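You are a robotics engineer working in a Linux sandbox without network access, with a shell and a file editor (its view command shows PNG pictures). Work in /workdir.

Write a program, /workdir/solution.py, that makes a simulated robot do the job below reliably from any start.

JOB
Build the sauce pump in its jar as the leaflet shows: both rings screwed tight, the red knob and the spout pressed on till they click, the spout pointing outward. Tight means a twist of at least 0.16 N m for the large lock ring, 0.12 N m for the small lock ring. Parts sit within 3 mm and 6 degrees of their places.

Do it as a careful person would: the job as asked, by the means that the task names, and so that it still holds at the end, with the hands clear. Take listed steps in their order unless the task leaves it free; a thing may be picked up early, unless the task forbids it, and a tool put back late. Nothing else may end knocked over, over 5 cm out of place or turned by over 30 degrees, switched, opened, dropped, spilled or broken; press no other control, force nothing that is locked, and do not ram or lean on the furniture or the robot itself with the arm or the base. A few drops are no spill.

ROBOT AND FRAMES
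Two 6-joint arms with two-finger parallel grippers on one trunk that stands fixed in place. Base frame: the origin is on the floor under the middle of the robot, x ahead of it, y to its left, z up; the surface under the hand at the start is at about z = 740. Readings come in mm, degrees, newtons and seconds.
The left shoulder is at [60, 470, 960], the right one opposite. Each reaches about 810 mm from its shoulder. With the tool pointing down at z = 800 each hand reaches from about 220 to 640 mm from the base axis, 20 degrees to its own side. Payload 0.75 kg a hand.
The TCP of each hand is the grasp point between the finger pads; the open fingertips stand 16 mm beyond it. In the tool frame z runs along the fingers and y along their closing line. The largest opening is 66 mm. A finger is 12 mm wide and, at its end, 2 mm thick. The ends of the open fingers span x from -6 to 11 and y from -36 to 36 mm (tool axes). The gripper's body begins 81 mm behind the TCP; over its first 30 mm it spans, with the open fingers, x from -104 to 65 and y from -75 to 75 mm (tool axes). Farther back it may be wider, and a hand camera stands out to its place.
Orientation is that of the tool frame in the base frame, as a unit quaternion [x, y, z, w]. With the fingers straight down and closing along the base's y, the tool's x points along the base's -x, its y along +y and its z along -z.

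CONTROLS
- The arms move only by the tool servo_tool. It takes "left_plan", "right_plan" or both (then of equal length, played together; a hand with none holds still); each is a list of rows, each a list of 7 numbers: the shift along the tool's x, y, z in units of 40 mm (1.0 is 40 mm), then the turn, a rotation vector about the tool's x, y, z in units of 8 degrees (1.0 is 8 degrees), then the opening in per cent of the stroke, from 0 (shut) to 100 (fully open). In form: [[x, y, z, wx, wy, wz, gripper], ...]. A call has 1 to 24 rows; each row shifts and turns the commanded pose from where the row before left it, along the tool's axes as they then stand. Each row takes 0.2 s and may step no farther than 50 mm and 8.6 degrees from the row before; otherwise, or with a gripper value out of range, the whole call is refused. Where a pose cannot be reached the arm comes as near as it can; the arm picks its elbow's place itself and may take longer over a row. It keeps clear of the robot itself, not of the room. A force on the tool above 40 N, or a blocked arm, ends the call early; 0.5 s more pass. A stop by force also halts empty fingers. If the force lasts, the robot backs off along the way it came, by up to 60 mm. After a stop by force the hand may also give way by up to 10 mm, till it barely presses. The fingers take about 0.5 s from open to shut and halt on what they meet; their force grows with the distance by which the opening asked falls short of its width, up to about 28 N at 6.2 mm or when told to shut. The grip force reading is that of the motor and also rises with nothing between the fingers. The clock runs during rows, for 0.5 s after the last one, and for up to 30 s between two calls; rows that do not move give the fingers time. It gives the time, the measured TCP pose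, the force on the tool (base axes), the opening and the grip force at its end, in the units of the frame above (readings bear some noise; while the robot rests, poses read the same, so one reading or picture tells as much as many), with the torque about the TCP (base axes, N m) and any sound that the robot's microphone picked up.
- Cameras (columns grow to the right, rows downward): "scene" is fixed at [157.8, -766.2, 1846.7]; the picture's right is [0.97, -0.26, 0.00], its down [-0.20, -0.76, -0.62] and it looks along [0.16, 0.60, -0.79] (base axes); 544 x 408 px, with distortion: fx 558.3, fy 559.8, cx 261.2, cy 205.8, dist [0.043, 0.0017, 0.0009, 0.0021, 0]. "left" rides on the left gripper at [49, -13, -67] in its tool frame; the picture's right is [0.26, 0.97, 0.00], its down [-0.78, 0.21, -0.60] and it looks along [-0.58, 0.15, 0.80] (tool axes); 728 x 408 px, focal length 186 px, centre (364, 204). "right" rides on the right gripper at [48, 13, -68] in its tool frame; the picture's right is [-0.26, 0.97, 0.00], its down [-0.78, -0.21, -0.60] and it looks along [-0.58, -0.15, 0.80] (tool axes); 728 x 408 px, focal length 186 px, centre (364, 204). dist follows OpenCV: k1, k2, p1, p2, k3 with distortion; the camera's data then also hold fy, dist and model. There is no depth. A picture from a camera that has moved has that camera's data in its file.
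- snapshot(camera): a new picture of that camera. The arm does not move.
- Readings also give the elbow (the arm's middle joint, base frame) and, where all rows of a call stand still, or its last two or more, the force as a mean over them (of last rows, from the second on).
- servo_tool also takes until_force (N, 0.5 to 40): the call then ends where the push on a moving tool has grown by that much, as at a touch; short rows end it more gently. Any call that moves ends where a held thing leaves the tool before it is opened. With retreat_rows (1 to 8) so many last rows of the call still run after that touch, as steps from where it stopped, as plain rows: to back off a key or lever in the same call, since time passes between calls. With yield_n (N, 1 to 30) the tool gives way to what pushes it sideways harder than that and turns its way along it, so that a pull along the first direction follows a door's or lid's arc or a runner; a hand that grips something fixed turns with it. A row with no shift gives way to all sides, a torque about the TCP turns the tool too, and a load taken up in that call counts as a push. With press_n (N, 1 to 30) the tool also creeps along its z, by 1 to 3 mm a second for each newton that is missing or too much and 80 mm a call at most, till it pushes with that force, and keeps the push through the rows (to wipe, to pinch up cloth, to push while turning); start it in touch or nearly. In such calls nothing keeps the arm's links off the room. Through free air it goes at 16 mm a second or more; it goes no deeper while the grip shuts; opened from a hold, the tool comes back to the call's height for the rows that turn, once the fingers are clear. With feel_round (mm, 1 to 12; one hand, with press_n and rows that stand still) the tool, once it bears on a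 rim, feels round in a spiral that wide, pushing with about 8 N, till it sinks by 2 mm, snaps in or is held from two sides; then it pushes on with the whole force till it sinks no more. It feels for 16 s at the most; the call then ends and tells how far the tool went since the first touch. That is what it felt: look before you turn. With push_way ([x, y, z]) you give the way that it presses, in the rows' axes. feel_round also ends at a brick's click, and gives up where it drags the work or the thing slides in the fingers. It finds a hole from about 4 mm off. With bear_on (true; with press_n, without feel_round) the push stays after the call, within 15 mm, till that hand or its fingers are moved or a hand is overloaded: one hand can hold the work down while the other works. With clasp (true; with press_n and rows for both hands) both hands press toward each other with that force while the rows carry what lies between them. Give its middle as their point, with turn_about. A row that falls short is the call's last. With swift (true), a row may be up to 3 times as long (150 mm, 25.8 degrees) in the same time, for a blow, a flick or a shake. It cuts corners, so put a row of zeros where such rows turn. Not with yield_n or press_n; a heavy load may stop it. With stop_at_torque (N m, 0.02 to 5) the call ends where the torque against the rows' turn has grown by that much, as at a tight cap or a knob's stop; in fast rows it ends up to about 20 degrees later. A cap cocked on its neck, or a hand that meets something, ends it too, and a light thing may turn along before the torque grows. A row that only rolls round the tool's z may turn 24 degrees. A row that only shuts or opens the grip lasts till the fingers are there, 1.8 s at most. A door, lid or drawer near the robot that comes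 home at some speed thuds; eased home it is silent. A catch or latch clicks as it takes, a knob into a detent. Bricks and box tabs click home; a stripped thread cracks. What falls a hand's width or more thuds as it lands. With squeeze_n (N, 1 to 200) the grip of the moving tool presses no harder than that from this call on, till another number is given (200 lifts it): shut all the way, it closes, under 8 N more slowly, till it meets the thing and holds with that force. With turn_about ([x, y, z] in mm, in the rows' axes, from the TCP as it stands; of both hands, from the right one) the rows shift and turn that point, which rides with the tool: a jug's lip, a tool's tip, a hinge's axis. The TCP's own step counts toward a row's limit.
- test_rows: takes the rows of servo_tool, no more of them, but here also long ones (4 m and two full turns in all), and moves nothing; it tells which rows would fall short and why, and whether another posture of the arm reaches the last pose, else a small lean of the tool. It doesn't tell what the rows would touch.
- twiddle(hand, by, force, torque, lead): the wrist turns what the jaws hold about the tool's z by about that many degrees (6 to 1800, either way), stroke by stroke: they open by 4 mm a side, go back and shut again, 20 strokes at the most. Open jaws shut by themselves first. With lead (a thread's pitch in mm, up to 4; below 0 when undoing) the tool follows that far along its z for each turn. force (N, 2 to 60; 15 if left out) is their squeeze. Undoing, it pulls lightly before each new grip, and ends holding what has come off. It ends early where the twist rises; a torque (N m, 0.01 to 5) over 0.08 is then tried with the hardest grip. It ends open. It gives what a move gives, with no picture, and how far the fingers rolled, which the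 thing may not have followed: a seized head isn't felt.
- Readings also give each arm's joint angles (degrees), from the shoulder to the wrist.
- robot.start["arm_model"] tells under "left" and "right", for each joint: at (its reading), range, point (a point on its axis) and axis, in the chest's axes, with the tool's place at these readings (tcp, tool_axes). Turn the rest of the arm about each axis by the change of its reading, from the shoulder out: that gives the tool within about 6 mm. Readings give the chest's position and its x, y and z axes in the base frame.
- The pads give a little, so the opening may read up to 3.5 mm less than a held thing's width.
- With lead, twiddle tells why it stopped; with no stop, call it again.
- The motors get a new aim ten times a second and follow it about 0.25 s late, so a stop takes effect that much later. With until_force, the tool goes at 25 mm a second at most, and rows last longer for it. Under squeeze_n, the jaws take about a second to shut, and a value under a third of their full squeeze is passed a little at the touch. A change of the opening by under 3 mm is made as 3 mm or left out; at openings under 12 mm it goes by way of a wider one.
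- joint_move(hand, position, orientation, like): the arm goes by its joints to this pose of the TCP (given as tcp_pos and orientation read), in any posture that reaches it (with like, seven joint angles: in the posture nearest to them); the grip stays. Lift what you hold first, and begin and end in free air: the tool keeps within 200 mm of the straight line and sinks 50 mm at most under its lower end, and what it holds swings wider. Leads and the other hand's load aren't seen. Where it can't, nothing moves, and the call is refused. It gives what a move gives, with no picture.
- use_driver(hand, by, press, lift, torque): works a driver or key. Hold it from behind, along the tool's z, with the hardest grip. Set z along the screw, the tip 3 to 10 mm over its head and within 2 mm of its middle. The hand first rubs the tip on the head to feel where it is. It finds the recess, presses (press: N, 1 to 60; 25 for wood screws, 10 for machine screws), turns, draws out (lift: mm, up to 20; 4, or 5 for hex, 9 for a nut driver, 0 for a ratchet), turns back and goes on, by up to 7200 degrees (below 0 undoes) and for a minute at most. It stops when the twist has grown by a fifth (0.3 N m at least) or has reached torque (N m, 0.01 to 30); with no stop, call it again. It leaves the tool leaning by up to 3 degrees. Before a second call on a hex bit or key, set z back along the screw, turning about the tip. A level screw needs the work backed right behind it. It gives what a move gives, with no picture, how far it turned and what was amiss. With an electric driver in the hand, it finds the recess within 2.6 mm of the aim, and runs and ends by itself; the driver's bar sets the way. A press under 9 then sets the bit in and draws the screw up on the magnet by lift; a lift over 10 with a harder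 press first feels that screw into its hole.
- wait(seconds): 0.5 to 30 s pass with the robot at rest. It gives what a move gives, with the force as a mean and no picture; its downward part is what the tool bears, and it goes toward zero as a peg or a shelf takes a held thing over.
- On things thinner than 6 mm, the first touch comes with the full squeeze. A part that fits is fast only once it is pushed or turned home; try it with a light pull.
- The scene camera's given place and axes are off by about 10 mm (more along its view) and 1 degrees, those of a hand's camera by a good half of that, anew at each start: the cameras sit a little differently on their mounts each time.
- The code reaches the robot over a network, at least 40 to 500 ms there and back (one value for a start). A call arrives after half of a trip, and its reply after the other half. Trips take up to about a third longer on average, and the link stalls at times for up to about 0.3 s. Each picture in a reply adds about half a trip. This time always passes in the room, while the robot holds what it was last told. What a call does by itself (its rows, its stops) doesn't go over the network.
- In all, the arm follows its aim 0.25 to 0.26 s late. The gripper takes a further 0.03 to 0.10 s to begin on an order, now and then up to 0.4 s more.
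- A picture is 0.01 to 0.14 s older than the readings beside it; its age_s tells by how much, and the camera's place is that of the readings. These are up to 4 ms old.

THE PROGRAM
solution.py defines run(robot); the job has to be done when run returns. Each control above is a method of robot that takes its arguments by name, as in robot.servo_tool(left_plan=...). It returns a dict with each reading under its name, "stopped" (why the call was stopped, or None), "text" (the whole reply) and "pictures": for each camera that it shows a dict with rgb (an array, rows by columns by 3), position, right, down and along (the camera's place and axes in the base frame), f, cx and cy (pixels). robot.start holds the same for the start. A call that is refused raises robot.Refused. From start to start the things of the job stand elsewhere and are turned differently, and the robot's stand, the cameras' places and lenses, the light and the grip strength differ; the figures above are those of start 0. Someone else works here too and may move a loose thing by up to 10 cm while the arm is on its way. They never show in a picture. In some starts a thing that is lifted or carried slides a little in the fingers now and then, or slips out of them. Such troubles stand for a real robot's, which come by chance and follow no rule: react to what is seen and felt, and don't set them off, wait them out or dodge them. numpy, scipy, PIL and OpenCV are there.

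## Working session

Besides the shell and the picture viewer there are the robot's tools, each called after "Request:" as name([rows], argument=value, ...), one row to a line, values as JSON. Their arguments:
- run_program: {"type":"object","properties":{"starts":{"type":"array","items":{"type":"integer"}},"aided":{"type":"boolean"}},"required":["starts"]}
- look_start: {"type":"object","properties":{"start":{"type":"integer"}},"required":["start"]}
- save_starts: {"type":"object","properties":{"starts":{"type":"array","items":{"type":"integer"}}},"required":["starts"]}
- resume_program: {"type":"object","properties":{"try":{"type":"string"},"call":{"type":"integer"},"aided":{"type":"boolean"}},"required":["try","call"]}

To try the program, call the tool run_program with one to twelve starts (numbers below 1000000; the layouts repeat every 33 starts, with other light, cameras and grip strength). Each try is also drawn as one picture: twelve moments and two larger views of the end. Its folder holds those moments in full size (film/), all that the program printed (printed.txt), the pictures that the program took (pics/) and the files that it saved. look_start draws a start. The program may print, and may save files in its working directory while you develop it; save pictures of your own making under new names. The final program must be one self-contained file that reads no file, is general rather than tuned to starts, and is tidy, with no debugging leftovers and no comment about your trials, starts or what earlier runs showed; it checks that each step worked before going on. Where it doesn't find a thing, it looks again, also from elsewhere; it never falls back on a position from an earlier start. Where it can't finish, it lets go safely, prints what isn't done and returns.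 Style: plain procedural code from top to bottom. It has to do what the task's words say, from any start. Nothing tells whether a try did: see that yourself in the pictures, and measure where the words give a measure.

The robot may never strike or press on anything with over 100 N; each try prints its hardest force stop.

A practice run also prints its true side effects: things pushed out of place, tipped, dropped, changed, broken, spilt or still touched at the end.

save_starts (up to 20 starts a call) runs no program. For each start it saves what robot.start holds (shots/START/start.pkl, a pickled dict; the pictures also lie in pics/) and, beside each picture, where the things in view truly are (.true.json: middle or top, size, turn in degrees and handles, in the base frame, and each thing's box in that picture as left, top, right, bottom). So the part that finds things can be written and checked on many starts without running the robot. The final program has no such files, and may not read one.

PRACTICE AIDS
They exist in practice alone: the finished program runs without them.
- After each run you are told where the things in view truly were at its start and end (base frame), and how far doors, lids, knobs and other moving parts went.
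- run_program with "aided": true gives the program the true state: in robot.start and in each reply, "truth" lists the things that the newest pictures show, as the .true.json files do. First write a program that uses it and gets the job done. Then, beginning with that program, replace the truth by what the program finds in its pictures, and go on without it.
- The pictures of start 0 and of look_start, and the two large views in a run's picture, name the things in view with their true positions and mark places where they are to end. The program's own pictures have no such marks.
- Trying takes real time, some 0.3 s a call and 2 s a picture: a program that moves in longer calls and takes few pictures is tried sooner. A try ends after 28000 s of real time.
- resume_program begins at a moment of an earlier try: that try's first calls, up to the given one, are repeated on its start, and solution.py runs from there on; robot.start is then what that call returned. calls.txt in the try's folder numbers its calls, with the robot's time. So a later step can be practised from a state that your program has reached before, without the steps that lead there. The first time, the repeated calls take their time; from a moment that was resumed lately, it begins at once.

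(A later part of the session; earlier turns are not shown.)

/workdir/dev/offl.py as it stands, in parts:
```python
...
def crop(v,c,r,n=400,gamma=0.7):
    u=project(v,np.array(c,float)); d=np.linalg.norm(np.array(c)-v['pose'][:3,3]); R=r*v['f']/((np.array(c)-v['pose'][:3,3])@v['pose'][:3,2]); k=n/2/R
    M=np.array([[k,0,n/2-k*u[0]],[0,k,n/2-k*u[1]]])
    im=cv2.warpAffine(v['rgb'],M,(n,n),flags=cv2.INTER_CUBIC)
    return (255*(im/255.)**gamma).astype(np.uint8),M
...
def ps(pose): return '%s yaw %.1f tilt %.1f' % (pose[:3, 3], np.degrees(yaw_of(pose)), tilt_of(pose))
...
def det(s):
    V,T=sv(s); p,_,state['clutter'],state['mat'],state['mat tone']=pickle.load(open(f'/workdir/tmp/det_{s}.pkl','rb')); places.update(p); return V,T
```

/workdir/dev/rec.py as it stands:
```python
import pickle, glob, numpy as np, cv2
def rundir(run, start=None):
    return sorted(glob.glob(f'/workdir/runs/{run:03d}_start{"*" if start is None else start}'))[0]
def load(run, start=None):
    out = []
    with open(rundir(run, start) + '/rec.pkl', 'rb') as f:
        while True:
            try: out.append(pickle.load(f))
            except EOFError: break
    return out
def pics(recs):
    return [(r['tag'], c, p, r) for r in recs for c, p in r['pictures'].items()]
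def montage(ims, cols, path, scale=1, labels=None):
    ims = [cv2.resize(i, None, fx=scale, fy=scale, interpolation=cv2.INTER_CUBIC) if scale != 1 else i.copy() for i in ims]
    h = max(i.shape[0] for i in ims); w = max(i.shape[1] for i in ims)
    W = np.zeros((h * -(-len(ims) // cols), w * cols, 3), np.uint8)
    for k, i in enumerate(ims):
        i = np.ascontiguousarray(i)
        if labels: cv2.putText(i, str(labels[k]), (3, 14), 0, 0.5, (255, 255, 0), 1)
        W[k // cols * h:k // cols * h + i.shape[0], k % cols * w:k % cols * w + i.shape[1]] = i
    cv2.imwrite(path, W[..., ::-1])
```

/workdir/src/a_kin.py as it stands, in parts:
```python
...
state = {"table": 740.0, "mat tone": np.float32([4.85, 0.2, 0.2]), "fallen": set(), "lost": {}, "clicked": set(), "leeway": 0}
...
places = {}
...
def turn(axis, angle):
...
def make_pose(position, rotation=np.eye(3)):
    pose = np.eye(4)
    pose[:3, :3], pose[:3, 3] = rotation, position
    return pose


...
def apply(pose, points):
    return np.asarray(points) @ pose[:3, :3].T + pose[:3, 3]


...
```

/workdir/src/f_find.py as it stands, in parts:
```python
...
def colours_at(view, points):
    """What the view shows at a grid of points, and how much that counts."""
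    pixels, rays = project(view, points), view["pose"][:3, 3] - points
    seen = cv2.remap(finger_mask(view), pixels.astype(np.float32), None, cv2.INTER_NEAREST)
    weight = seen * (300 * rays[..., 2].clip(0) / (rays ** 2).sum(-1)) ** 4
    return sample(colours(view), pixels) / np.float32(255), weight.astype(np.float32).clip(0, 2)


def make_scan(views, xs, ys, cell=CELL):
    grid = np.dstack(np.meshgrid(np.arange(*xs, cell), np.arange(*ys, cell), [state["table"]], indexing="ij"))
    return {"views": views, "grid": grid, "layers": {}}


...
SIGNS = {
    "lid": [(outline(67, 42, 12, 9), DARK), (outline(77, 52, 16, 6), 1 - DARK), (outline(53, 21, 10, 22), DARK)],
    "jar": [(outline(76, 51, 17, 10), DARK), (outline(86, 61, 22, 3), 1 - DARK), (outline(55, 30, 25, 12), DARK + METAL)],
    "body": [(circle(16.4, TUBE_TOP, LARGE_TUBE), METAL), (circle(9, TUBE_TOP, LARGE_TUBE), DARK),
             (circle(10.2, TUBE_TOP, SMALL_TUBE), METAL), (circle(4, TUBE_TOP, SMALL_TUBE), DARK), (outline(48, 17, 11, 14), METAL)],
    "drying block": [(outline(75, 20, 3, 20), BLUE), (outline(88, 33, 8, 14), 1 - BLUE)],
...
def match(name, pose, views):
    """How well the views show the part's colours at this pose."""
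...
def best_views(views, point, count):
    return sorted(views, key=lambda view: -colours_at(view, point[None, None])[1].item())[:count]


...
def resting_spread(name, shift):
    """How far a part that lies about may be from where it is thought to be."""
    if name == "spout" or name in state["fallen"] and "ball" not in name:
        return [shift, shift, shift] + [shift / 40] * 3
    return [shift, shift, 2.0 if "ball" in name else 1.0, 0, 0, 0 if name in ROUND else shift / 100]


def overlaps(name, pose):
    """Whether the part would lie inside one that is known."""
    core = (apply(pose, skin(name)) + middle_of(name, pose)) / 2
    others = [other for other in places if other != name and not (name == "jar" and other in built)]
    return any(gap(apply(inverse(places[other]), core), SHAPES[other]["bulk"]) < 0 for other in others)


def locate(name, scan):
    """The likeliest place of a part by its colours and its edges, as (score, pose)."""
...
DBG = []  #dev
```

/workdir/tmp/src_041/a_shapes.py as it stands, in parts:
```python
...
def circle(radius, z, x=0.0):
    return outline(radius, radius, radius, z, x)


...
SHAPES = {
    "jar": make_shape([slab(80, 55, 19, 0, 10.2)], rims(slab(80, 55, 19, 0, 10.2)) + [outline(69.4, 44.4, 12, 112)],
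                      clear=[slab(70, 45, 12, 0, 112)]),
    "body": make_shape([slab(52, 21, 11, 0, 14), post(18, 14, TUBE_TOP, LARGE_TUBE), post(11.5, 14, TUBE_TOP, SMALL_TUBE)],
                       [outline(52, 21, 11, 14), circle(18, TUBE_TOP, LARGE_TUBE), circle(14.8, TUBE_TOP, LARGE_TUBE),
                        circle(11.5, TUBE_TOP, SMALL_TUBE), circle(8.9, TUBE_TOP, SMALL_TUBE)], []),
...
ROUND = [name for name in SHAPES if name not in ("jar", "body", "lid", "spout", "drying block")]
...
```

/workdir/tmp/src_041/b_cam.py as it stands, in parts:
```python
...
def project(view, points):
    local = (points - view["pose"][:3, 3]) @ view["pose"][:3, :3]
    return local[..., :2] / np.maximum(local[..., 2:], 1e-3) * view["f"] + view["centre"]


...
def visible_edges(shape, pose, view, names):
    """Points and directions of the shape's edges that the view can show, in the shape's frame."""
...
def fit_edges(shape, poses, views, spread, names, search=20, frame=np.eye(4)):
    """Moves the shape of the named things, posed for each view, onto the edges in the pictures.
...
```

```bash
cd /workdir; cat dev/show.py dev/hist.py dev/tr.py dev/offl.py
```

```text
"""show.py run start n1 n2 ... [-r raw] [-z zoom radius px] : pictures with the model as it stood after them"""
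from offl import *
def restore_at(R,i):
    r=R[i]
    for h in HANDS: arms[h].update(r['arms'][h])
    places.clear(); places.update(r.get('places',{}))
def view_at(R,n,after=False):
    i=[k for k,r in enumerate(R) if r['n']==n][0]
    restore_at(R,i); state['reply']=[r for r in R[:i+1] if 'clock' in r][-1]
    for h in HANDS:
        arms[h].setdefault('base',np.zeros(3)); arms[h]['width']=state['reply'][h+'_grip_width']
    h=[c for c in R[i]['pictures'] if c!='scene'][0]
    if after and i+1<len(R) and 'places' in R[i+1]: places.update(R[i+1]['places'])
    return view_of(h,R[i]['pictures'][h])
def overlay(v,raw=False,k=2,box=(170,0,570,330),names=None):
    x0,y0,x1,y1=box; im=cv2.resize(v['rgb'][y0:y1,x0:x1],None,fx=k,fy=k,interpolation=cv2.INTER_CUBIC); im=(255*(im/255.)**.7).astype(np.uint8)
    if not raw:
        for nm in names or places:
            P=places[nm]
            if np.linalg.norm(P[:3,3]-v['pose'][:3,3])>330: continue
            e=visible_edges(SHAPES[nm],P,v,[nm])
            for p in (project(v,apply(P,e[:,:3]))-[x0,y0]+.5)*k-.5: cv2.circle(im,(int(p[0]*16),int(p[1]*16)),14,(255,0,255),-1,cv2.LINE_AA,4)
    return im
if __name__=='__main__':
    a=sys.argv[1:]; R=load(int(a[0]),int(a[1])); ns=[int(x) for x in a[2:] if x.isdigit()]
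    box=(0,0,728,408) if '-f' in a else (240,100,520,330) if '-z' in a else (170,40,590,408); k=1 if '-f' in a else 2.5 if '-z' in a else 1.7
    ims=[overlay(view_at(R,n,True),'-r' in a,k,box) for n in ns]
    montage(ims,min(len(ims),2),'/workdir/tmp/o.png',labels=ns)
"""hist.py run start name.. : changes of the truth"""
from rec import *
import sys
R=load(int(sys.argv[1]),int(sys.argv[2])); last={}
a,b=[int(x) for x in sys.argv[3:5]]
for r in R:
    out=[]
    for t in r.get('truth') or []:
        if any(k in t['name'] for k in sys.argv[5:]):
            v=tuple(t['centre'])+(t['yaw'],t['tilt'])
            if a<=r['n']<=b and (t['name'] not in last or abs(np.subtract(v,last[t['name']])).max()>0.9): out.append('%s %s'%(t['name'].split()[-1],' '.join('%g'%x for x in v))); last[t['name']]=v
    if out: print(r['n'],r['tag'],'|'.join(out))
"""tr.py run start n0 n1 : trace of calls"""
from show import *
a=sys.argv[1:]; R=load(int(a[0]),int(a[1]))
for i,r in enumerate(R):
    if int(a[2])<=r['n']<=int(a[3]) and 'clock' in r:
        restore_at(R,i); k=r['call'][1]
        for h in HANDS:
            if h+'_plan' in k or '-b' in a:
                q=joints_for(h,read_pose(r,h)); P=true_pose(h,q)
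                print(r['n'],r['clock'],h[0],'rows',len(k.get(h+'_plan',[])),'pad',apply(P,PAD).round(1),'q',np.degrees(q).round(1),'F',r[h+'_wrist_force'],'w',r[h+'_grip_width'],'lag',np.degrees(arms[h]['lag']).round(1))
import sys, time, os; sys.path.insert(0,'/workdir/dev')
from rec import *
import glob
for _f in sorted(glob.glob('/workdir/src/[a-y]_*.py')): exec(compile(open(_f).read(),_f,'exec'),globals())
np.set_printoptions(precision=2, suppress=True, linewidth=200)
def old_views(R, usecam=False):
    out=[]; last=None
    for h in HANDS:
        arms[h].update(shoulder=np.array([60.,470 if h=='left' else -470,960]),offsets=np.zeros(6),base=np.zeros(3))
        arms[h]['given mount']=arms[h]['mount']=inverse(read_pose(R[0],h))@camera_pose(R[0]['pictures'][h])
        ms=[inverse(read_pose(R[i-1],h))@camera_pose(r['pictures'][h]) for i,r in enumerate(R) if i and h in r['pictures'] and 'clock' in R[i-1]]
        arms[h]['given mount']=arms[h]['mount']=make_pose(np.median([m[:3,3] for m in ms],0),Rotation.from_matrix([m[:3,:3] for m in ms]).mean().as_matrix())
    for r in R:
        if 'clock' in r: last=r
        for h,p in r['pictures'].items():
            if h=='scene': continue
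            T=camera_pose(p)@inverse(arms[h]['given mount'])
            if not usecam: T[:3,3]=last[h+'_tcp_pos']
            out.append(place_view(dict(hand=h,rgb=p['rgb'],f=p['f'],centre=np.array([p['cx']-.5,p['cy']-.5]),joints=joints_for(h,T),tag=r['tag'],things={},truth=r.get('truth'),width=last[h+'_grip_width'])))
    return out
def check_marks(V,truth):
    E=[]
    for t in truth:
        if t['name'] not in ('portion collar','plunger knob','guide bush'): continue
        c=np.array(t['centre']); c[2]=np.mean(t['foot_top_z']); A=np.zeros((3,3));b=np.zeros(3);n=0
        for v in V:
            im=v['rgb'].astype(float); r,g,bl=im[...,0],im[...,1],im[...,2]
            m={'portion collar':(r>g*1.02)&(g>bl*1.9)&(g>r*.6)&(r>60),'plunger knob':(r>1.7*g)&(r>50),'guide bush':(bl>g*1.15)&(bl>1.5*r)&(bl>30)}[t['name']]
            u=project(v,c); k,lab,st,ce=cv2.connectedComponentsWithStats(m.astype(np.uint8))
            if k<2 or not(30<u[0]<700 and 20<u[1]<150): continue
            i=1+np.argmin(np.linalg.norm(ce[1:]-u,axis=1))
            if np.linalg.norm(ce[i]-u)>5 or st[i,4]<40: continue
            d=v['pose'][:3,:3]@pixel_rays(v,st[i,:2]+st[i,2:4]/2-.5); P=np.eye(3)-np.outer(d,d); A+=P;b+=P@v['pose'][:3,3];n+=1
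        if n>3: E.append(np.linalg.solve(A,b)-c)
    return np.array(E)
REF={26:{'left':[.87,.02,.01,1.33,3.34,-1.44,-.93,-2.27,2.32,-.18,.11,-.33],'right':[1.54,.08,-.05,-.42,-3.52,2.48,-6.59,-.15,-.88,.57,-.65,.63]},
     0:{'left':[.03,-.15,-.11,-1.16,-.83,-1.74,-4.57,7.63,1.66,.55,-.26,-.4],'right':[.86,-.05,-.01,-3.36,.47,.47,-.06,-2.62,-3.93,.21,-.11,0]}}
def use_ref(s,V):
    for h in HANDS:
        v=np.array(REF[s][h],float); v[:6]=np.radians(v[:6]); v[9:]=np.radians(v[9:])
        arms[h]['offsets']=v[:6]; arms[h]['mount']=arms[h]['given mount']@small_pose(v[6:])
    for v in V: place_view(v)
def crop(v,c,r,n=400,gamma=0.7):
    u=project(v,np.array(c,float)); d=np.linalg.norm(np.array(c)-v['pose'][:3,3]); R=r*v['f']/((np.array(c)-v['pose'][:3,3])@v['pose'][:3,2]); k=n/2/R
    M=np.array([[k,0,n/2-k*u[0]],[0,k,n/2-k*u[1]]])
    im=cv2.warpAffine(v['rgb'],M,(n,n),flags=cv2.INTER_CUBIC)
    return (255*(im/255.)**gamma).astype(np.uint8),M
def reset_cal():
    for h in HANDS: arms[h].update(offsets=np.zeros(6),base=np.zeros(3),mount=arms[h]['given mount'])
def show_cal():
    for h in HANDS:
        m=inverse(arms[h]['given mount'])@arms[h]['mount']
        print(' ',h[0],np.degrees(arms[h]['offsets']),m[:3,3],np.degrees(Rotation.from_matrix(m[:3,:3]).as_rotvec()))
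class _Rob: pass
def new_views(R, cal=None):
    rob=_Rob(); rob.start=R[0]; start_arms(rob); out=[]
    if cal:
        for h in HANDS: arms[h].update(cal[h])
    for r in R:
        if 'clock' in r: take_readings(r)
        for h,p in r['pictures'].items():
            if h!='scene': out.append({**view_of(h,p),'tag':r['tag'],'truth':r.get('truth'),'n':r['n']})
    return out
import pickle
NAMES = {'pump jar': 'jar', 'pump body': 'body', 'large valve ball': 'large ball', 'small valve ball': 'small ball', 'pump spring': 'spring',
         'piston rod': 'rod', 'pump lid': 'lid', 'guide bush': 'bush', 'portion collar': 'first collar', 'portion collar 2': 'second collar',
         'large lock ring': 'large ring', 'small lock ring': 'small ring', 'plunger knob': 'knob', 'pump spout': 'spout'}
def log(*a): pass
def ps(pose): return '%s yaw %.1f tilt %.1f' % (pose[:3, 3], np.degrees(yaw_of(pose)), tilt_of(pose))
def sv(s):
    V,T,A=pickle.load(open(f'/workdir/tmp/sv_{s}.pkl','rb')); places.clear(); built.clear()
    for h in HANDS: arms[h].update(A[h])
    state['view']=V[0]
    return V,{NAMES.get(k,k):t for k,t in T.items()}
def det(s):
    V,T=sv(s); p,_,state['clutter'],state['mat'],state['mat tone']=pickle.load(open(f'/workdir/tmp/det_{s}.pkl','rb')); places.update(p); return V,T
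```

```bash
cd /workdir/dev; python show.py 42 107 547 550 552 539 -z && cp ../tmp/o.png ../tmp/o1.png; python show.py 42 111 640 643 645 630 -z && cp ../tmp/o.png ../tmp/o2.png; python tr.py 42 107 557 564; python hist.py 42 107 545 566 spout; python tr.py 42 117 545 553;  python hist.py 42 117 540 556 spout
```

```text
557 790.6 r rows 2 pad [267.2  12.3 921. ] q [ 47.2  27.  103.6  85.1  55.1  57.3] F [-0.2, -1.2, -3.0] w 21.4 lag [ 0.3 -1.6  0.1  0.3 -0.1 -0.2]
558 792.0 r rows 4 pad [267.8  13.5 909.3] q [ 47.2  28.6 103.8  86.7  54.9  54.6] F [0.9, -1.4, 2.3] w 21.4 lag [ 0.3 -1.6  0.2  0.4 -0.1 -0.3]
559 792.9 r rows 2 pad [267.8  13.7 909.1] q [ 47.2  28.7 103.8  86.9  55.   54.1] F [0.5, -0.1, 5.7] w 21.4 lag [ 0.3 -1.6  0.2  0.4 -0.1 -0.3]
560 793.9 r rows 2 pad [267.8  13.7 909.2] q [ 47.3  28.7 104.   87.1  54.9  54.1] F [1.2, 0.8, 9.8] w 21.4 lag [ 0.3 -1.6  0.2  0.4 -0.1 -0.3]
561 795.2 r rows 2 pad [266.3  11.  900.5] q [ 47.3  29.2 104.3  86.3  54.5  54.4] F [-0.1, -0.2, 4.5] w 31.7 lag [ 0.3 -1.6  0.2  0.4 -0.1 -0.3]
562 797.6 r rows 9 pad [281.5 -25.8 984.9] q [ 42.1  17.4 104.4  76.6  60.5  67.1] F [0.1, -0.1, -2.8] w 31.7 lag [ 0.3 -1.6  0.2  0.4 -0.1 -0.3]
564 798.9 r rows 3 pad [299.6 -66.9 994.9] q [ 35.8  14.5 106.7  73.9  65.7  66. ] F [3.9, 2.2, -0.7] w 31.7 lag [ 0.2 -1.7  0.3  0.4 -0.1 -0.3]
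545 pick spout spout 381 -131 751 76 100
546 pick spout spout 380 -131 773 76 100
548 put spout spout 320 -100 868 -57 72
549 put spout spout 256 -23 954 -157 4
551 put spout spout 246 -3 945 -157 3
553 put spout spout 246 -3 941 -157 3
554 put spout spout 248 -5 936 -157 3
555 put spout spout 247 -5 933 -157 3
556 put spout spout 246 -5 931 -157 3
557 put spout spout 246 -4 933 -157 3
558 put spout spout 247 -3 921 -157 3
559 put spout spout 247 -2 920 -157 3
560 put spout spout 247 -2 920 -158 3
561 put spout spout 242 -1 892 -154 45
562 put spout spout 257 -38 977 -154 45
564 put spout spout 275 -79 987 -155 45
566 put spout spout 382 -149 751 31 101
545 1013.0 l rows 2 pad [435.  160.4 919.4] q [-17.1  55.6  61.9 -70.5 111.  -58.3] F [-5.2, 1.8, 1.0] w 21.2 lag [-0.  -0.9 -0.7 -0.4  0.3  0.1]
546 1014.7 l rows 4 pad [436.4 159.6 909.4] q [-17.1  57.1  61.3 -70.6 110.7 -57.2] F [-7.3, 2.5, 6.5] w 21.2 lag [-0.1 -0.8 -0.7 -0.5  0.3  0.1]
547 1016.0 l rows 2 pad [436.5 159.6 909.3] q [-17.1  57.1  61.4 -70.7 110.6 -56.6] F [-1.0, 2.4, 8.5] w 21.2 lag [-0.1 -0.8 -0.7 -0.5  0.3  0.1]
548 1017.3 l rows 2 pad [436.8 159.5 909.3] q [-17.1  57.5  60.8 -70.9 111.  -57.2] F [-5.9, 3.5, 12.1] w 21.2 lag [-0.1 -0.8 -0.7 -0.5  0.3  0.1]
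549 1019.4 l rows 2 pad [436.6 159.6 909.3] q [-17.1  57.6  60.6 -70.9 111.2 -57.3] F [1.6, -0.9, -0.7] w 32.4 lag [-0.1 -0.8 -0.7 -0.5  0.3  0.1]
550 1022.5 l rows 11 pad [469.  191.9 988.1] q [-13.1  56.   48.  -75.6 119.3 -71.9] F [0.1, -0.1, -2.5] w 32.4 lag [-0.1 -0.8 -0.7 -0.5  0.3  0.1]
552 1024.8 l rows 5 pad [502.6 224.7 990.1] q [-12.2  55.7  28.8 -52.9 120.1 -75.9] F [-5.5, 1.5, -0.9] w 32.4 lag [-0.1 -1.3 -0.4 -0.4  0.2  0.4]
540 put spout spout 456 137 939 -51 3
542 put spout spout 458 138 939 -50 2
543 put spout spout 457 139 934 -50 2
544 put spout spout 457 139 930 -50 2
545 put spout spout 458 139 930 -50 2
546 put spout spout 459 138 920 -50 2
547 put spout spout 459 138 921 -50 1
548 put spout spout 459 138 920 -50 2
549 put spout spout 457 138 894 -46 47
550 put spout spout 489 170 973 -47 48
552 put spout spout 510 206 916 -31 74
553 put spout spout 532 322 782 -16 126
554 put spout spout 538 395 751 -31 101
```

View /workdir/tmp/o1.png

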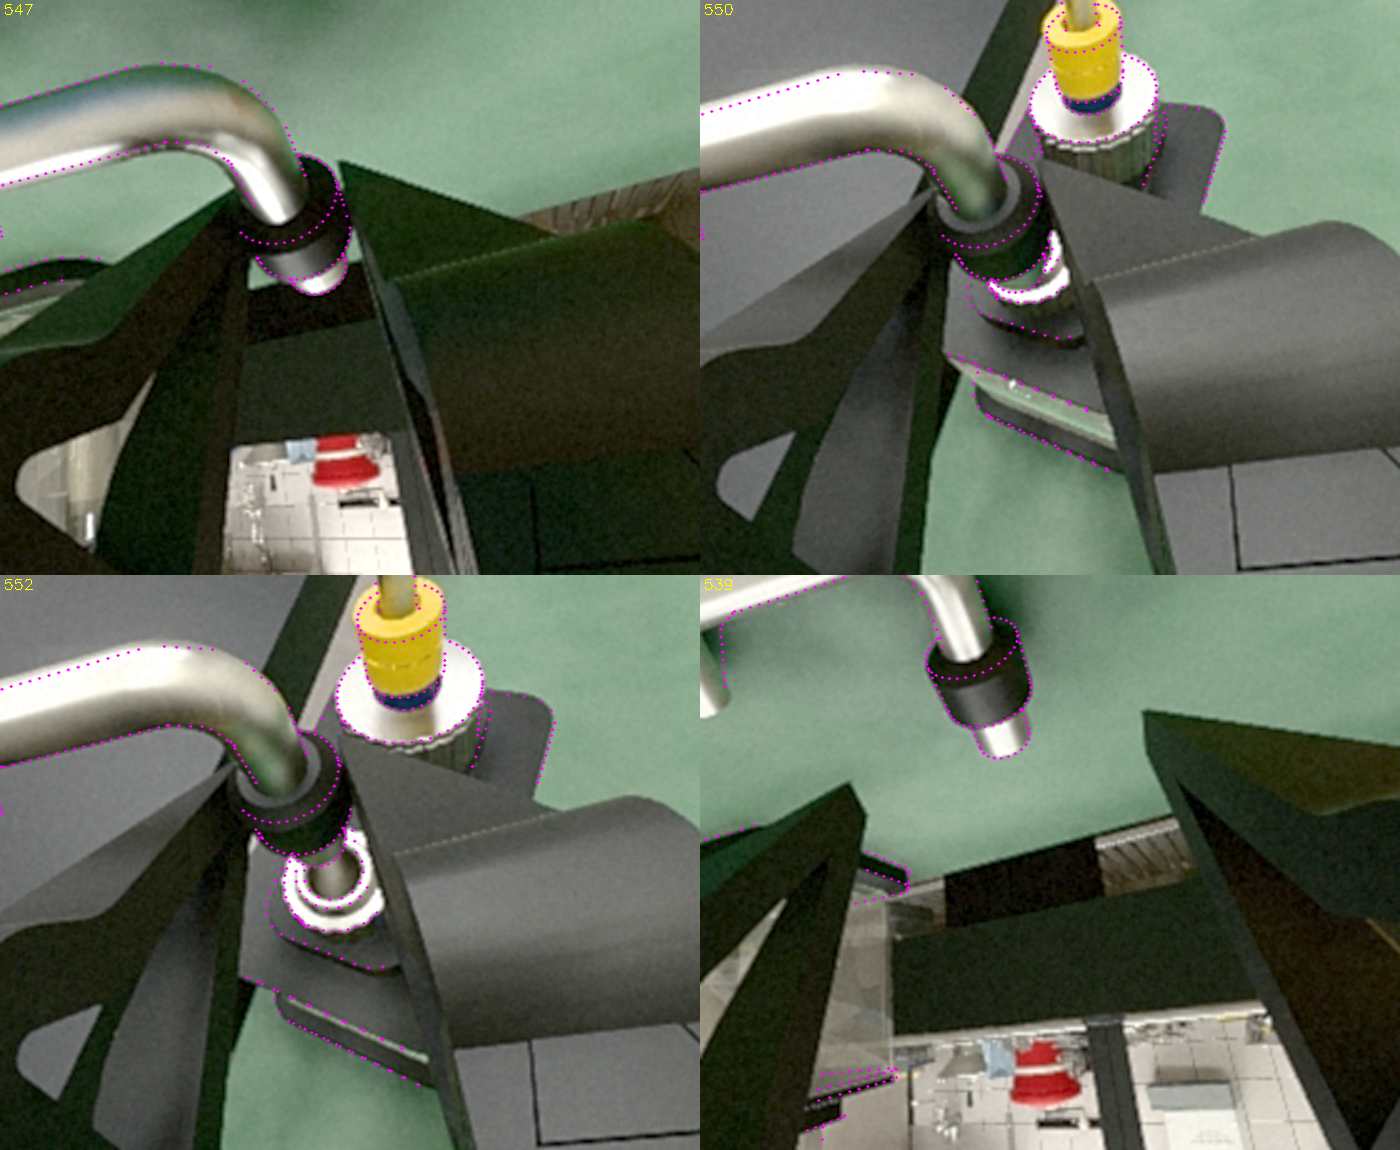

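View /workdir/tmp/o2.png

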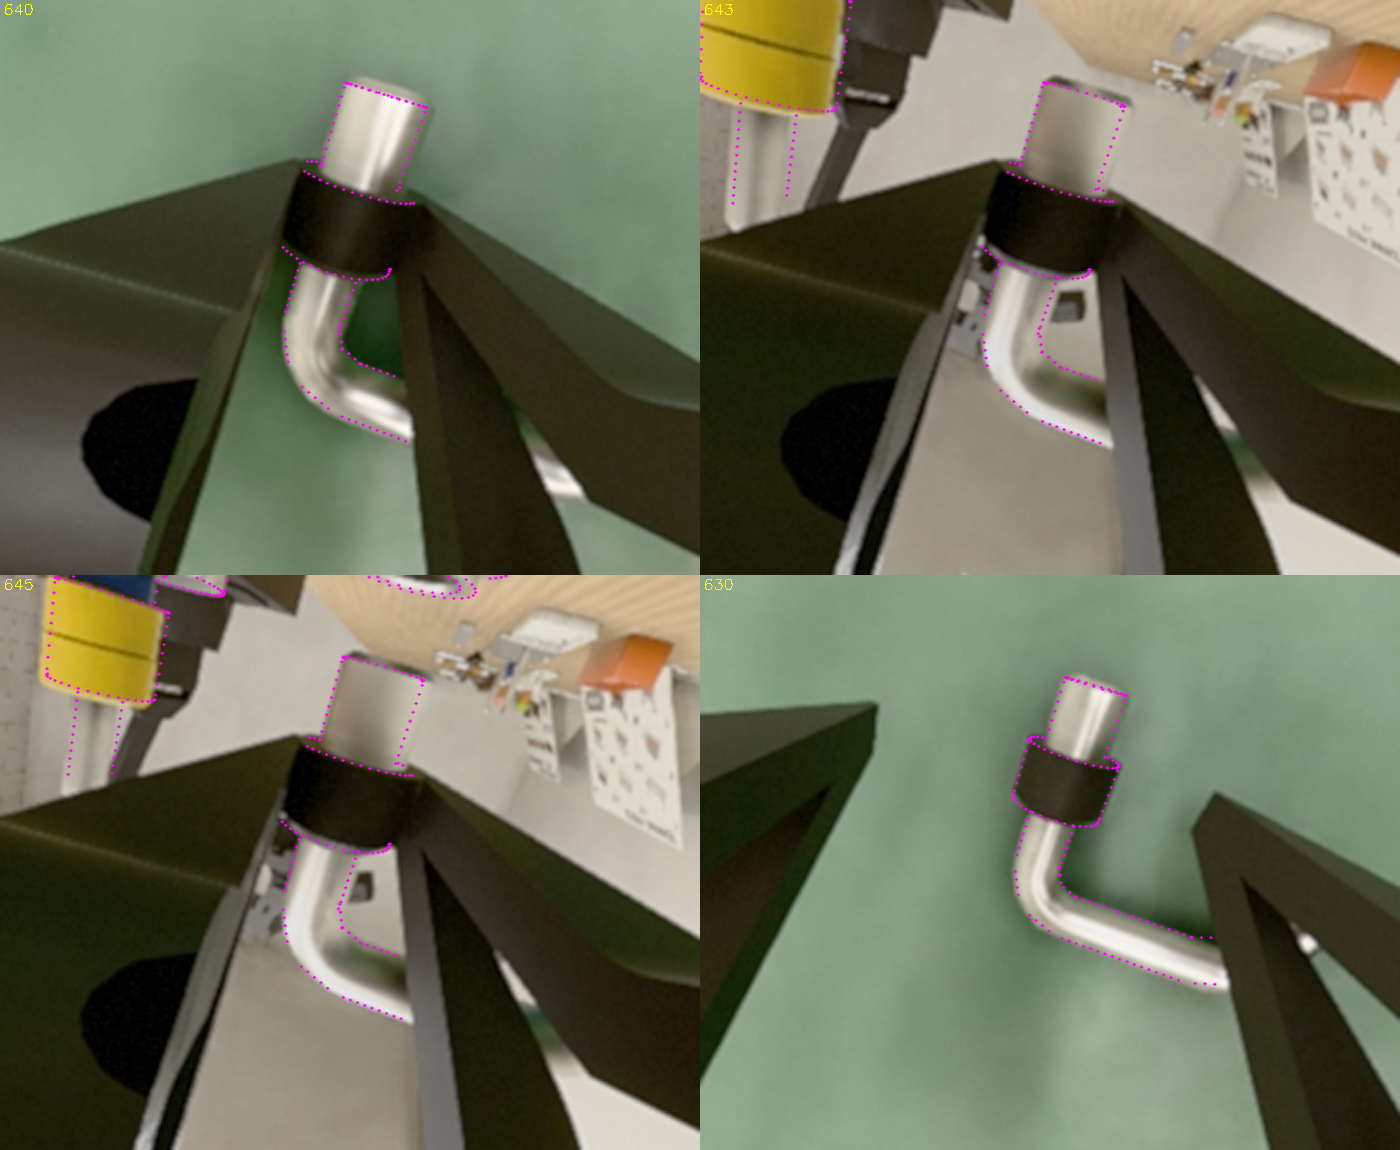

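```bash
cd /workdir/dev
cat > t52.py <<'E'
from offl import *
for s in range(99,132):
    try: V,T=det(s)
    except Exception as e: print(s,e); continue
    t=T['spout']; P=places.get('spout')
    print(s,t['centre'],t['yaw'],t['tilt'],t['size'],t.get('foot_top_z'),'|',None if P is None else (ps(P),apply(P,[31,0,33])), 'table %.1f'%np.median([places[n][2,3] for n in ROUND if n in places]))
print(t)
E
python t52.py; ls ../shots/11/pics; cat ../shots/11/pics/*scene.true.json | python -c "
import json,sys
d=json.load(sys.stdin)
for t in (d if isinstance(d,list) else d.get('things',d)):
    print(t['name'],t['centre'],t['size'],t['yaw'],t['tilt'])"
```

```text
99 [529.0, -1.0, 751.0] 6.0 101 [85.0, 23.0, 66.0] [733.0, 768.0] | ('[495.27  24.25 754.72] yaw 7.8 tilt 98.2', array([530.45,  -3.91, 750.31])) table 741.0
100 [351.0, -60.0, 751.0] -103.0 101 [85.0, 23.0, 66.0] [733.0, 768.0] | ('[382.85 -38.3  757.43] yaw -102.8 tilt 101.3', array([344.36, -61.56, 752.19])) table 741.0
101 [487.0, -93.0, 751.0] -33.0 101 [85.0, 23.0, 66.0] [733.0, 768.0] | ('[480.6  -53.2  755.95] yaw -31.4 tilt 102.9', array([490.64, -97.  , 750.4 ])) table 741.1
102 [376.0, 80.0, 751.0] -98.0 101 [85.0, 23.0, 66.0] [733.0, 768.0] | ('[421.5  109.85 755.14] yaw -95.2 tilt 101.2', array([386.45,  81.84, 748.99])) table 740.5
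103 [579.0, 51.0, 751.0] 84.0 101 [85.0, 23.0, 66.0] [733.0, 768.0] | ('[537.23  18.17 755.92] yaw 85.8 tilt 99.3', array([571.99,  46.74, 750.81])) table 740.8
104 [732.0, -301.0, 751.0] -138.0 101 [85.0, 23.0, 66.0] [733.0, 768.0] | ('[ 775.82 -309.32  754.94] yaw -134.1 tilt 98.8', array([ 730.99, -308.72,  748.64])) table 740.9
105 [663.0, -261.0, 751.0] 24.0 101 [85.0, 23.0, 66.0] [733.0, 768.0] | ('[ 620.93 -239.07  757.84] yaw 25.9 tilt 100.3', array([ 663.28, -254.63,  753.93])) table 741.3
106 [621.0, -163.0, 751.0] 140.0 101 [85.0, 23.0, 66.0] [733.0, 768.0] | ('[ 624.3  -211.06  756.01] yaw 142.0 tilt 100.1', array([ 619.69, -166.25,  751.39])) table 740.6
107 [586.0, -77.0, 751.0] 115.0 101 [85.0, 23.0, 66.0] [733.0, 768.0] | ('[ 561.94 -120.79  754.91] yaw 113.7 tilt 100.6', array([579.12, -79.3 , 749.2 ])) table 740.2
108 [628.0, -151.0, 751.0] 74.0 101 [85.0, 23.0, 66.0] [733.0, 768.0] | ('[ 586.34 -166.45  754.05] yaw 75.6 tilt 99.3', array([ 625.62, -144.46,  749.23])) table 740.4
109 [633.0, -244.0, 751.0] -96.0 101 [85.0, 23.0, 66.0] [733.0, 768.0] | ('[ 667.78 -222.09  756.38] yaw -94.9 tilt 99.2', array([ 632.69, -250.29,  751.5 ])) table 740.8
110 [510.0, -309.0, 758.0] -58.0 36 [85.0, 23.0, 66.0] [709.0, 806.0] | None table 740.4
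111 [636.0, -227.0, 751.0] 86.0 101 [85.0, 23.0, 66.0] [733.0, 768.0] | ('[ 599.95 -259.81  757.  ] yaw 87.2 tilt 99.2', array([ 634.03, -230.36,  752.43])) table 740.8
112 [544.0, -346.0, 751.0] 93.0 101 [85.0, 23.0, 66.0] [733.0, 768.0] | ('[ 512.54 -380.27  757.07] yaw 92.8 tilt 100.1', array([ 543.48, -347.81,  750.81])) table 741.3
113 [613.0, -62.0, 751.0] 102.0 101 [85.0, 23.0, 66.0] [733.0, 768.0] | ('[582.71 -99.54 757.22] yaw 101.2 tilt 100.2', array([608.55, -62.77, 751.73])) table 740.6
114 [610.0, -215.0, 751.0] 125.0 101 [85.0, 23.0, 66.0] [733.0, 768.0] | ('[ 599.56 -263.18  755.37] yaw 124.9 tilt 99.1', array([ 608.46, -219.  ,  750.95])) table 740.6
115 [346.0, -322.0, 751.0] 179.0 101 [85.0, 23.0, 66.0] [733.0, 768.0] | ('[ 379.65 -352.92  755.89] yaw 179.8 tilt 100.9', array([ 348.8 , -320.41,  749.49])) table 741.1
116 [631.0, -214.0, 751.0] -136.0 101 [85.0, 23.0, 66.0] [733.0, 768.0] | ('[ 675.39 -221.5   754.84] yaw -133.0 tilt 99.0', array([ 630.5 , -221.83,  748.91])) table 740.9
117 [488.0, -140.0, 751.0] 103.0 101 [85.0, 23.0, 66.0] [733.0, 768.0] | ('[ 463.35 -177.38  756.58] yaw 102.9 tilt 101.2', array([ 488.  , -139.94,  750.21])) table 740.9
118 [338.0, -215.0, 751.0] 11.0 101 [85.0, 23.0, 66.0] [733.0, 768.0] | ('[ 299.13 -191.53  755.47] yaw 11.2 tilt 102.6', array([ 336.02, -217.08,  749.42])) table 740.7
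119 [329.0, -34.0, 751.0] 93.0 101 [85.0, 23.0, 66.0] [733.0, 768.0] | ('[297.07 -66.4  756.26] yaw 93.7 tilt 100.7', array([327.42, -33.34, 750.27])) table 741.1
120 [660.0, -71.0, 751.0] 89.0 101 [85.0, 23.0, 66.0] [733.0, 768.0] | ('[ 629.82 -103.08  758.04] yaw 88.7 tilt 100.2', array([662.98, -72.71, 752.77])) table 741.3
121 [570.0, -410.0, 751.0] 42.0 101 [85.0, 23.0, 66.0] [733.0, 768.0] | ('[ 530.46 -402.6   758.06] yaw 42.7 tilt 100.5', array([ 575.31, -405.38,  752.56])) table 741.2
122 [496.0, -225.0, 751.0] 43.0 101 [85.0, 23.0, 66.0] [733.0, 768.0] | ('[ 452.45 -222.81  756.56] yaw 45.4 tilt 99.8', array([ 497.42, -223.54,  751.4 ])) table 740.4
123 [628.0, -242.0, 751.0] -49.0 101 [85.0, 23.0, 66.0] [733.0, 768.0] | ('[ 633.03 -196.51  757.46] yaw -47.2 tilt 102.0', array([ 630.62, -241.44,  752.42])) table 741.0
124 [457.0, -212.0, 751.0] -140.0 101 [85.0, 23.0, 66.0] [733.0, 768.0] | ('[ 498.56 -220.33  756.69] yaw -138.0 tilt 100.6', array([ 453.82, -216.95,  750.64])) table 740.8
125 [326.0, -232.0, 751.0] -7.0 101 [85.0, 23.0, 66.0] [733.0, 768.0] | ('[ 303.32 -189.76  756.43] yaw -4.0 tilt 103.2', array([ 332.  , -223.97,  748.88])) table 740.9
126 [442.0, -357.0, 751.0] -130.0 101 [85.0, 23.0, 66.0] [733.0, 768.0] | ('[ 491.35 -349.04  756.3 ] yaw -126.1 tilt 100.1', array([ 446.91, -354.87,  749.9 ])) table 740.7
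127 [677.0, -352.0, 751.0] 52.0 101 [85.0, 23.0, 66.0] [733.0, 768.0] | ('[ 633.52 -347.7   756.86] yaw 53.2 tilt 99.9', array([ 678.17, -342.3 ,  751.65])) table 740.9
128 [386.0, -439.0, 751.0] 27.0 101 [85.0, 23.0, 66.0] [733.0, 768.0] | ('[ 347.1  -424.64  755.48] yaw 28.0 tilt 97.5', array([ 389.73, -439.05,  750.45])) table 741.1
129 [456.0, -294.0, 751.0] 96.0 101 [85.0, 23.0, 66.0] [733.0, 768.0] | ('[ 494.   -325.07  756.62] yaw 94.2 tilt 103.4', array([ 459.68, -296.22,  750.27])) table 740.8
130 [536.0, -388.0, 751.0] 20.0 101 [85.0, 23.0, 66.0] [733.0, 768.0] | ('[ 485.98 -370.96  756.48] yaw 19.8 tilt 100.7', array([ 526.17, -390.95,  750.56])) table 741.1
131 [410.0, -205.0, 751.0] -159.0 101 [85.0, 23.0, 66.0] [733.0, 768.0] | ('[ 445.36 -226.61  754.87] yaw -156.0 tilt 98.7', array([ 403.76, -209.42,  749.97])) table 740.8
{'name': 'pump spout', 'centre': [410.0, -205.0, 751.0], 'size': [85.0, 23.0, 66.0], 'yaw': -159.0, 'tilt': 101, 'foot_top_z': [733.0, 768.0]}
000_left.json
000_left.png
000_left.true.json
000_right.json
000_right.png
000_right.true.json
000_scene.json
000_scene.png
000_scene.true.json
pump jar [426.0, -29.0, 796.0] [160.0, 110.0, 112.0] 90.0 0
pump body [576.0, 72.0, 806.0] [104.0, 42.0, 132.0] -137.0 0
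large valve ball [580.0, -35.0, 749.0] [19.0, 19.0, 19.0] -102.0 0
small valve ball [627.0, -232.0, 747.0] [14.0, 14.0, 14.0] 134.0 0
pump spring [490.0, 253.0, 762.0] [28.0, 27.0, 45.0] 31.0 0
piston rod [535.0, 306.0, 798.0] [29.0, 29.0, 115.0] 83.0 0
pump lid [399.0, 137.0, 751.0] [144.0, 94.0, 22.0] 11.0 0
guide bush [416.0, 244.0, 751.0] [35.0, 35.0, 23.0] -157.0 0
portion collar [319.0, -146.0, 745.0] [24.0, 23.0, 11.0] -135.0 0
portion collar [296.0, -76.0, 745.0] [24.0, 23.0, 11.0] 107.0 0
large lock ring [367.0, -285.0, 754.0] [48.0, 48.0, 28.0] -175.0 0
small lock ring [651.0, -165.0, 747.0] [34.0, 34.0, 15.0] -169.0 0
plunger knob [306.0, 18.0, 751.0] [40.0, 38.0, 22.0] 119.0 0
pump spout [510.0, -309.0, 758.0] [85.0, 23.0, 66.0] -58.0 36
drying block [524.0, -247.0, 750.0] [160.0, 50.0, 20.0] -84.0 0
```

```bash
cd /workdir/dev; cat > t53.py <<'E'
from offl import *
V,T=det(110); c=np.array(T['spout']['centre'])
vs=best_views(V,c,9)
montage([crop(v,c,75,400)[0] for v in vs],3,'/workdir/tmp/o.png',labels=[str(v['pose'][:3,3].round()) for v in vs])
print(ps(places['drying block']))
E
python t53.py
```

```text
[ 521.18 -250.21  740.78] yaw 94.9 tilt 0.0
```

View /workdir/tmp/o.png

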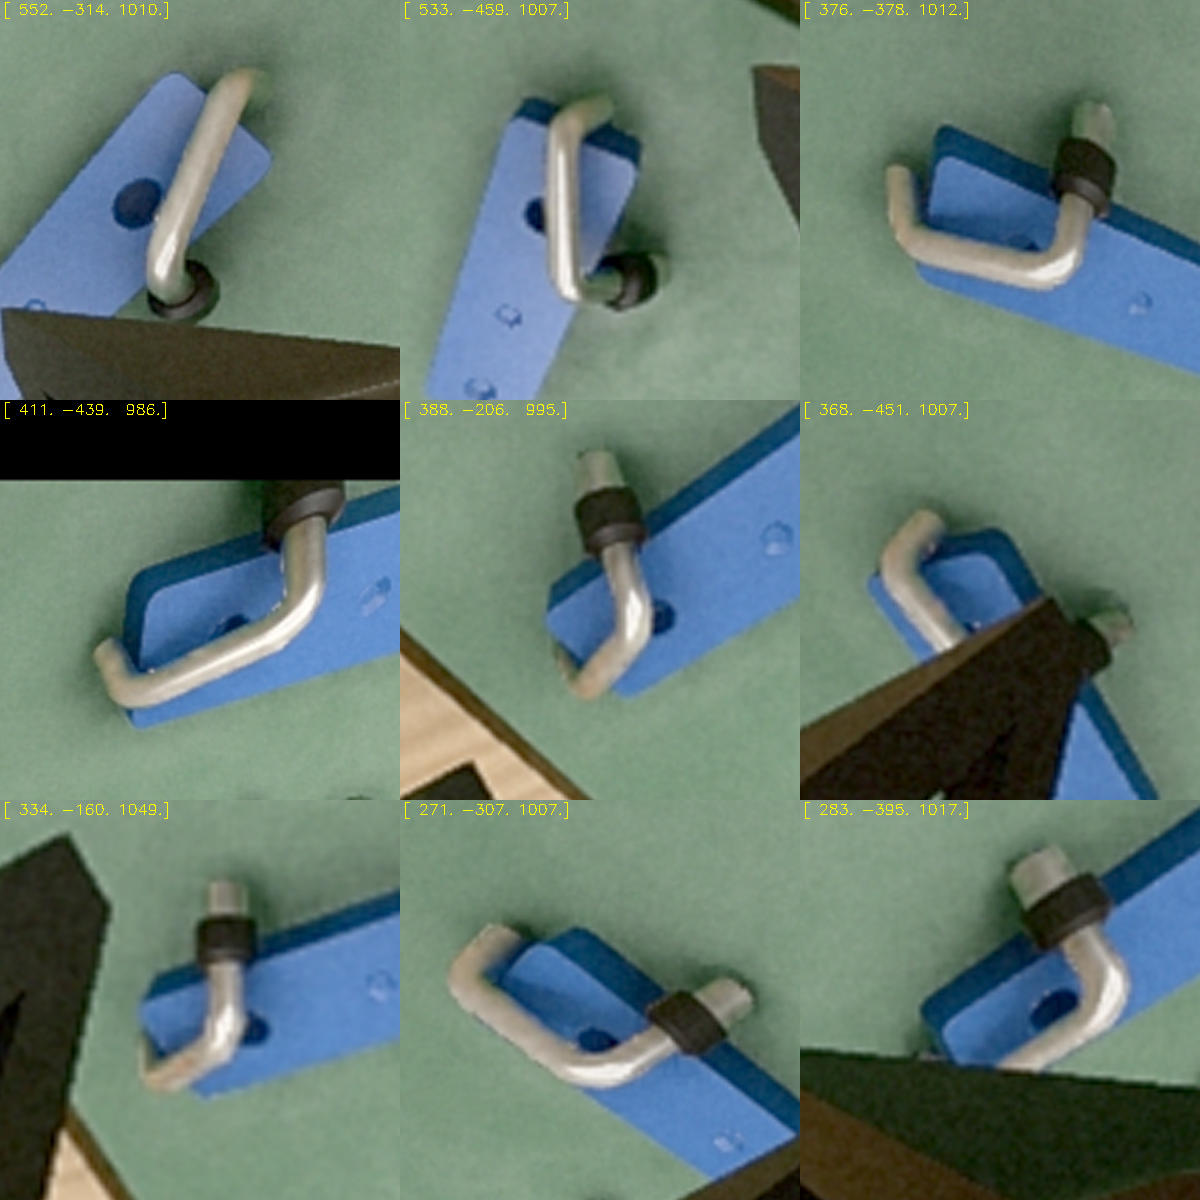

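```bash
cd /workdir/dev; cat > t54.py <<'E'
from offl import *
V,T=det(110); c=np.array(T['spout']['centre'])
state['table']=740.4
scan=make_scan(V,(400,640),(-420,-200))
DBG.clear(); print(locate('spout',scan)[0])
for d in DBG: print(d[1],d[2],ps(d[3]))
# truth-like pose
best=[]
for roll in range(-50,51,10):
  for pitch in (0.4,0.5,0.6):
    for yaw in range(-90,-20,10):
        R=turn(2,np.radians(yaw))@turn(0,np.radians(roll))@turn(1,pitch)
        P=make_pose(c-R@[31,0,33]+[-2,-3,0],R); best.append((match('spout',P,V),roll,pitch,yaw,P))
best.sort(key=lambda b:-b[0])
vs=best_views(V,c,9)
for b in best[:4]:
    P=b[4]; cor,sh,n=fit_edges(SHAPES['spout'],[P]*9,vs,resting_spread('spout',4),['spout'],10); Q=P@cor
    print(b[:4],sh,ps(Q),apply(Q,[31,0,33]),match('spout',Q,V),overlaps('spout',Q),np.degrees(Rotation.from_matrix(Q[:3,:3]).as_euler('ZXY')), apply(Q,SHAPES['spout']['corners'])[:,2].min())
for points,colour in SIGNS['spout']:
    found=[colours_at(view,apply(Q,points)[None]) for view in V]
    print((sum((shown @ colour * weight).sum() for shown, weight in found) + 0.007) / (sum(f[1].sum() for f in found) + 0.01))
ims=[]
for v in vs[:6]:
    im,M=crop(v,c,60,460)
    e=visible_edges(SHAPES['spout'],Q,v,['spout'])
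    for p in project(v,apply(Q,e[:,:3]))@M[:,:2].T+M[:,2]: cv2.circle(im,(int(p[0]),int(p[1])),1,(255,0,255),-1)
    ims.append(im)
montage(ims,3,'/workdir/tmp/o.png')
E
python t54.py
```

```text
0.042976823910379214
0.3957230195489372 0.09909890643494981 [ 474.33 -407.97  746.62] yaw -169.4 tilt 35.3
0.3922102713200853 0.10471630253476953 [ 571.98 -410.88  759.27] yaw -78.2 tilt 97.3
0.39094062841088295 0.1099318433212577 [ 544.18 -408.04  756.51] yaw -85.7 tilt 103.4
0.3821142817572122 0.07718948506374125 [ 625.41 -414.24  758.45] yaw -95.2 tilt 99.5
0.3818083409395092 0.0919866012335378 [ 598.55 -409.19  758.81] yaw -94.9 tilt 99.6
0.37595504056076756 0.08726468230101711 [ 500.45 -409.37  757.81] yaw -77.6 tilt 99.7
(np.float32(0.3711176), -30, 0.4, -50) 0.3502610792012707 [ 473.6  -283.75  744.46] yaw -60.5 tilt 36.4 [ 506.69 -311.62  757.83] 0.38978982 True [-48.15 -24.38  27.87] 740.0132385305164
(np.float32(0.33105814), -30, 0.6, -40) 0.3462104263910456 [ 471.68 -284.26  746.66] yaw -60.6 tilt 39.1 [ 505.82 -311.66  758.24] 0.4220949 True [-46.21 -26.13  30.25] 741.9327570565766
(np.float32(0.32640767), -20, 0.4, -50) 0.37204227098277043 [ 473.5  -284.03  742.34] yaw -58.3 tilt 33.8 [ 506.67 -310.79  757.62] 0.3934915 True [-47.73 -23.2   25.25] 738.1789346444309
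(np.float32(0.3184872), -20, 0.6, -40) 0.35055207564780894 [ 472.86 -283.33  745.74] yaw -59.7 tilt 37.5 [ 506.5  -311.1   757.85] 0.4021879 True [-46.63 -23.93  29.77] 741.1653402637443
0.8215396
0.8599028
0.71763206
0.9321911
0.21706404
```

```bash
cd /workdir/dev; cat dimfit.py | head -60; cat ed.py; cat rec.py
```

```text
from offl import *
from scipy.optimize import least_squares
def match(view,P,T,reach,ch=(1,1,.6),scale=None):
    u=project(view,P); way=unit(project(view,P+.1*T)-u); ac=way[:,::-1]*[1,-1]
    st=np.arange(-2*reach-1,2*reach+2)/2
    pl=u[:,None]+ac[:,None]*st[:,None]
    val=sum(sample(tones(view),pl+s*way[:,None]) for s in(-1,0,1))/3
    c=np.linalg.norm((val[:,2:]-val[:,:-2])*ch,axis=2); off=st[1:-1]
    w=np.sqrt(c)*np.exp(-.5*(off/(reach/2))**2); w[:,1:-1]*=(c[:,1:-1]>=c[:,2:])&(c[:,1:-1]>c[:,:-2])
    b=w[:,1:-1].argmax(1)+1; r=np.arange(len(b)); a,p,d=c[r,b-1],c[r,b],c[r,b+1]
    t=off[b]+np.clip(.25*(d-a)/np.maximum(2*p-a-d,1e-6),-.3,.3)
    inside=((u>4)&(u<[723,403])).all(1)
    return u+ac*t[:,None],ac,p**2/(p**2+.07**2)*inside
def seg(a,b,n):
    a,b=np.array(a,float),np.array(b,float); s=(np.arange(n)+.5)/n
    return np.hstack([a+(b-a)*s[:,None],np.tile(unit(b-a),(n,1))])
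def draw(view,pts,im,M=None,col=(255,0,255)):
    u=project(view,pts)
    if M is not None: u=u@M[:,:2].T+M[:,2]
    for p in u:
        if abs(p).max()<5000: cv2.circle(im,(int(p[0]*16),int(p[1]*16)),20,col,-1,cv2.LINE_AA,4)
def resample(line,n):
    L=np.r_[0,np.cumsum(np.linalg.norm(np.diff(line,axis=0),axis=1))]; s=(np.arange(n)+.5)/n*L[-1]
    a,b=(np.array([np.interp(s+d,L,ax) for ax in line.T]).T for d in(-.3,.3))
    return np.hstack([(a+b)/2,unit(b-a)])
def dimfit(fn,p0,psp,pose,views,posesp=(5,5,3,.01,.01,.05),n=50,reaches=(6,4,3,2,2),per_view=.5):
    """fn(p)->(solids,lines); returns p, poses"""
    names=list(p0); k=len(names); poses=pose if isinstance(pose,list) else [pose]*len(views)
    x=np.r_[[p0[a] for a in names],np.zeros(6+3*len(views))].astype(float); x0=x.copy()
    sp=np.r_[[psp.get(a,3.) for a in names],posesp,np.full(3*len(views),per_view)]
    def pts(x): return np.vstack([resample(l,n) for l in fn(**dict(zip(names,x)))[1]])
    def P(x,i): return shifted(poses[i]@small_pose(x[k:k+6]),x[k+6+3*i:k+9+3*i])
    for reach in reaches:
        L=pts(x); sol=fn(**dict(zip(names,x)))[0]; obs=[]
        for i,v in enumerate(views):
            T=P(x,i); eye=apply(inverse(T),v['pose'][:3,3])
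            vis=~hidden(L[:,:3],eye,sol,-.3)&~hidden(apply(inverse(v['tool'])@T,L[:,:3]),apply(inverse(v['tool']),v['pose'][:3,3]),finger_solids(v['width']),.7)
            t,ac,w=match(v,apply(T,L[:,:3]),L[:,3:]@T[:3,:3].T,reach); obs.append((t,ac,w*vis))
        def res(x):
            L=pts(x)[:,:3]
            return np.r_[np.concatenate([((project(v,apply(P(x,i),L))-t)*ac).sum(1)*w for i,(v,(t,ac,w)) in enumerate(zip(views,obs))]),(x-x0)/sp]
        x=least_squares(res,x,loss='cauchy',f_scale=.5,x_scale=sp,max_nfev=15).x
    print({a:round(float(b),2) for a,b in zip(names,x)},'pose',x[k:k+6]*[1,1,1,57,57,57])
    return [(v,apply(P(x,i),pts(x)[obs[i][2]>0,:3])) for i,v in enumerate(views)]
def tiles(res,r,n=440,gamma=.6):
    ims=[]
    for v,P in res:
        if len(P)==0: continue
        im,M=crop(v,(P.max(0)+P.min(0))/2,r,n,gamma); draw(v,P,im,M); ims.append(im)
    return ims
def truth_pose(t): return upright(t['centre'][0],t['centre'][1],740,np.radians(t['yaw']))
def sub(p,a,b,n=1):
    p='/workdir/src/'+p if '/' not in p else p
    s=open(p).read(); assert s.count(a)>=1,('missing',p,a[:60]); assert n==0 or s.count(a)==n,('count',s.count(a),a[:60]); open(p,'w').write(s.replace(a,b))
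def fn(p,name,text):
    """replace a top-level function"""
    import re
    p='/workdir/src/'+p; s=open(p).read(); m=re.search(r'^(@cache\n)?def %s\(.*?(?=\n\n\n|\Z)'%name,s,re.S|re.M); assert m,name
    rest=s[m.end():]
    open(p,'w').write(s[:m.start()]+text.strip('\n')+(rest if rest.strip() else '\n') if text.strip() else s[:m.start()]+rest.lstrip('\n'))
import pickle, glob, numpy as np, cv2
def rundir(run, start=None):
    return sorted(glob.glob(f'/workdir/runs/{run:03d}_start{"*" if start is None else start}'))[0]
def load(run, start=None):
    out = []
    with open(rundir(run, start) + '/rec.pkl', 'rb') as f:
        while True:
            try: out.append(pickle.load(f))
            except EOFError: break
    return out
def pics(recs):
    return [(r['tag'], c, p, r) for r in recs for c, p in r['pictures'].items()]
def montage(ims, cols, path, scale=1, labels=None):
    ims = [cv2.resize(i, None, fx=scale, fy=scale, interpolation=cv2.INTER_CUBIC) if scale != 1 else i.copy() for i in ims]
    h = max(i.shape[0] for i in ims); w = max(i.shape[1] for i in ims)
    W = np.zeros((h * -(-len(ims) // cols), w * cols, 3), np.uint8)
    for k, i in enumerate(ims):
        i = np.ascontiguousarray(i)
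        if labels: cv2.putText(i, str(labels[k]), (3, 14), 0, 0.5, (255, 255, 0), 1)
        W[k // cols * h:k // cols * h + i.shape[0], k % cols * w:k % cols * w + i.shape[1]] = i
    cv2.imwrite(path, W[..., ::-1])
```

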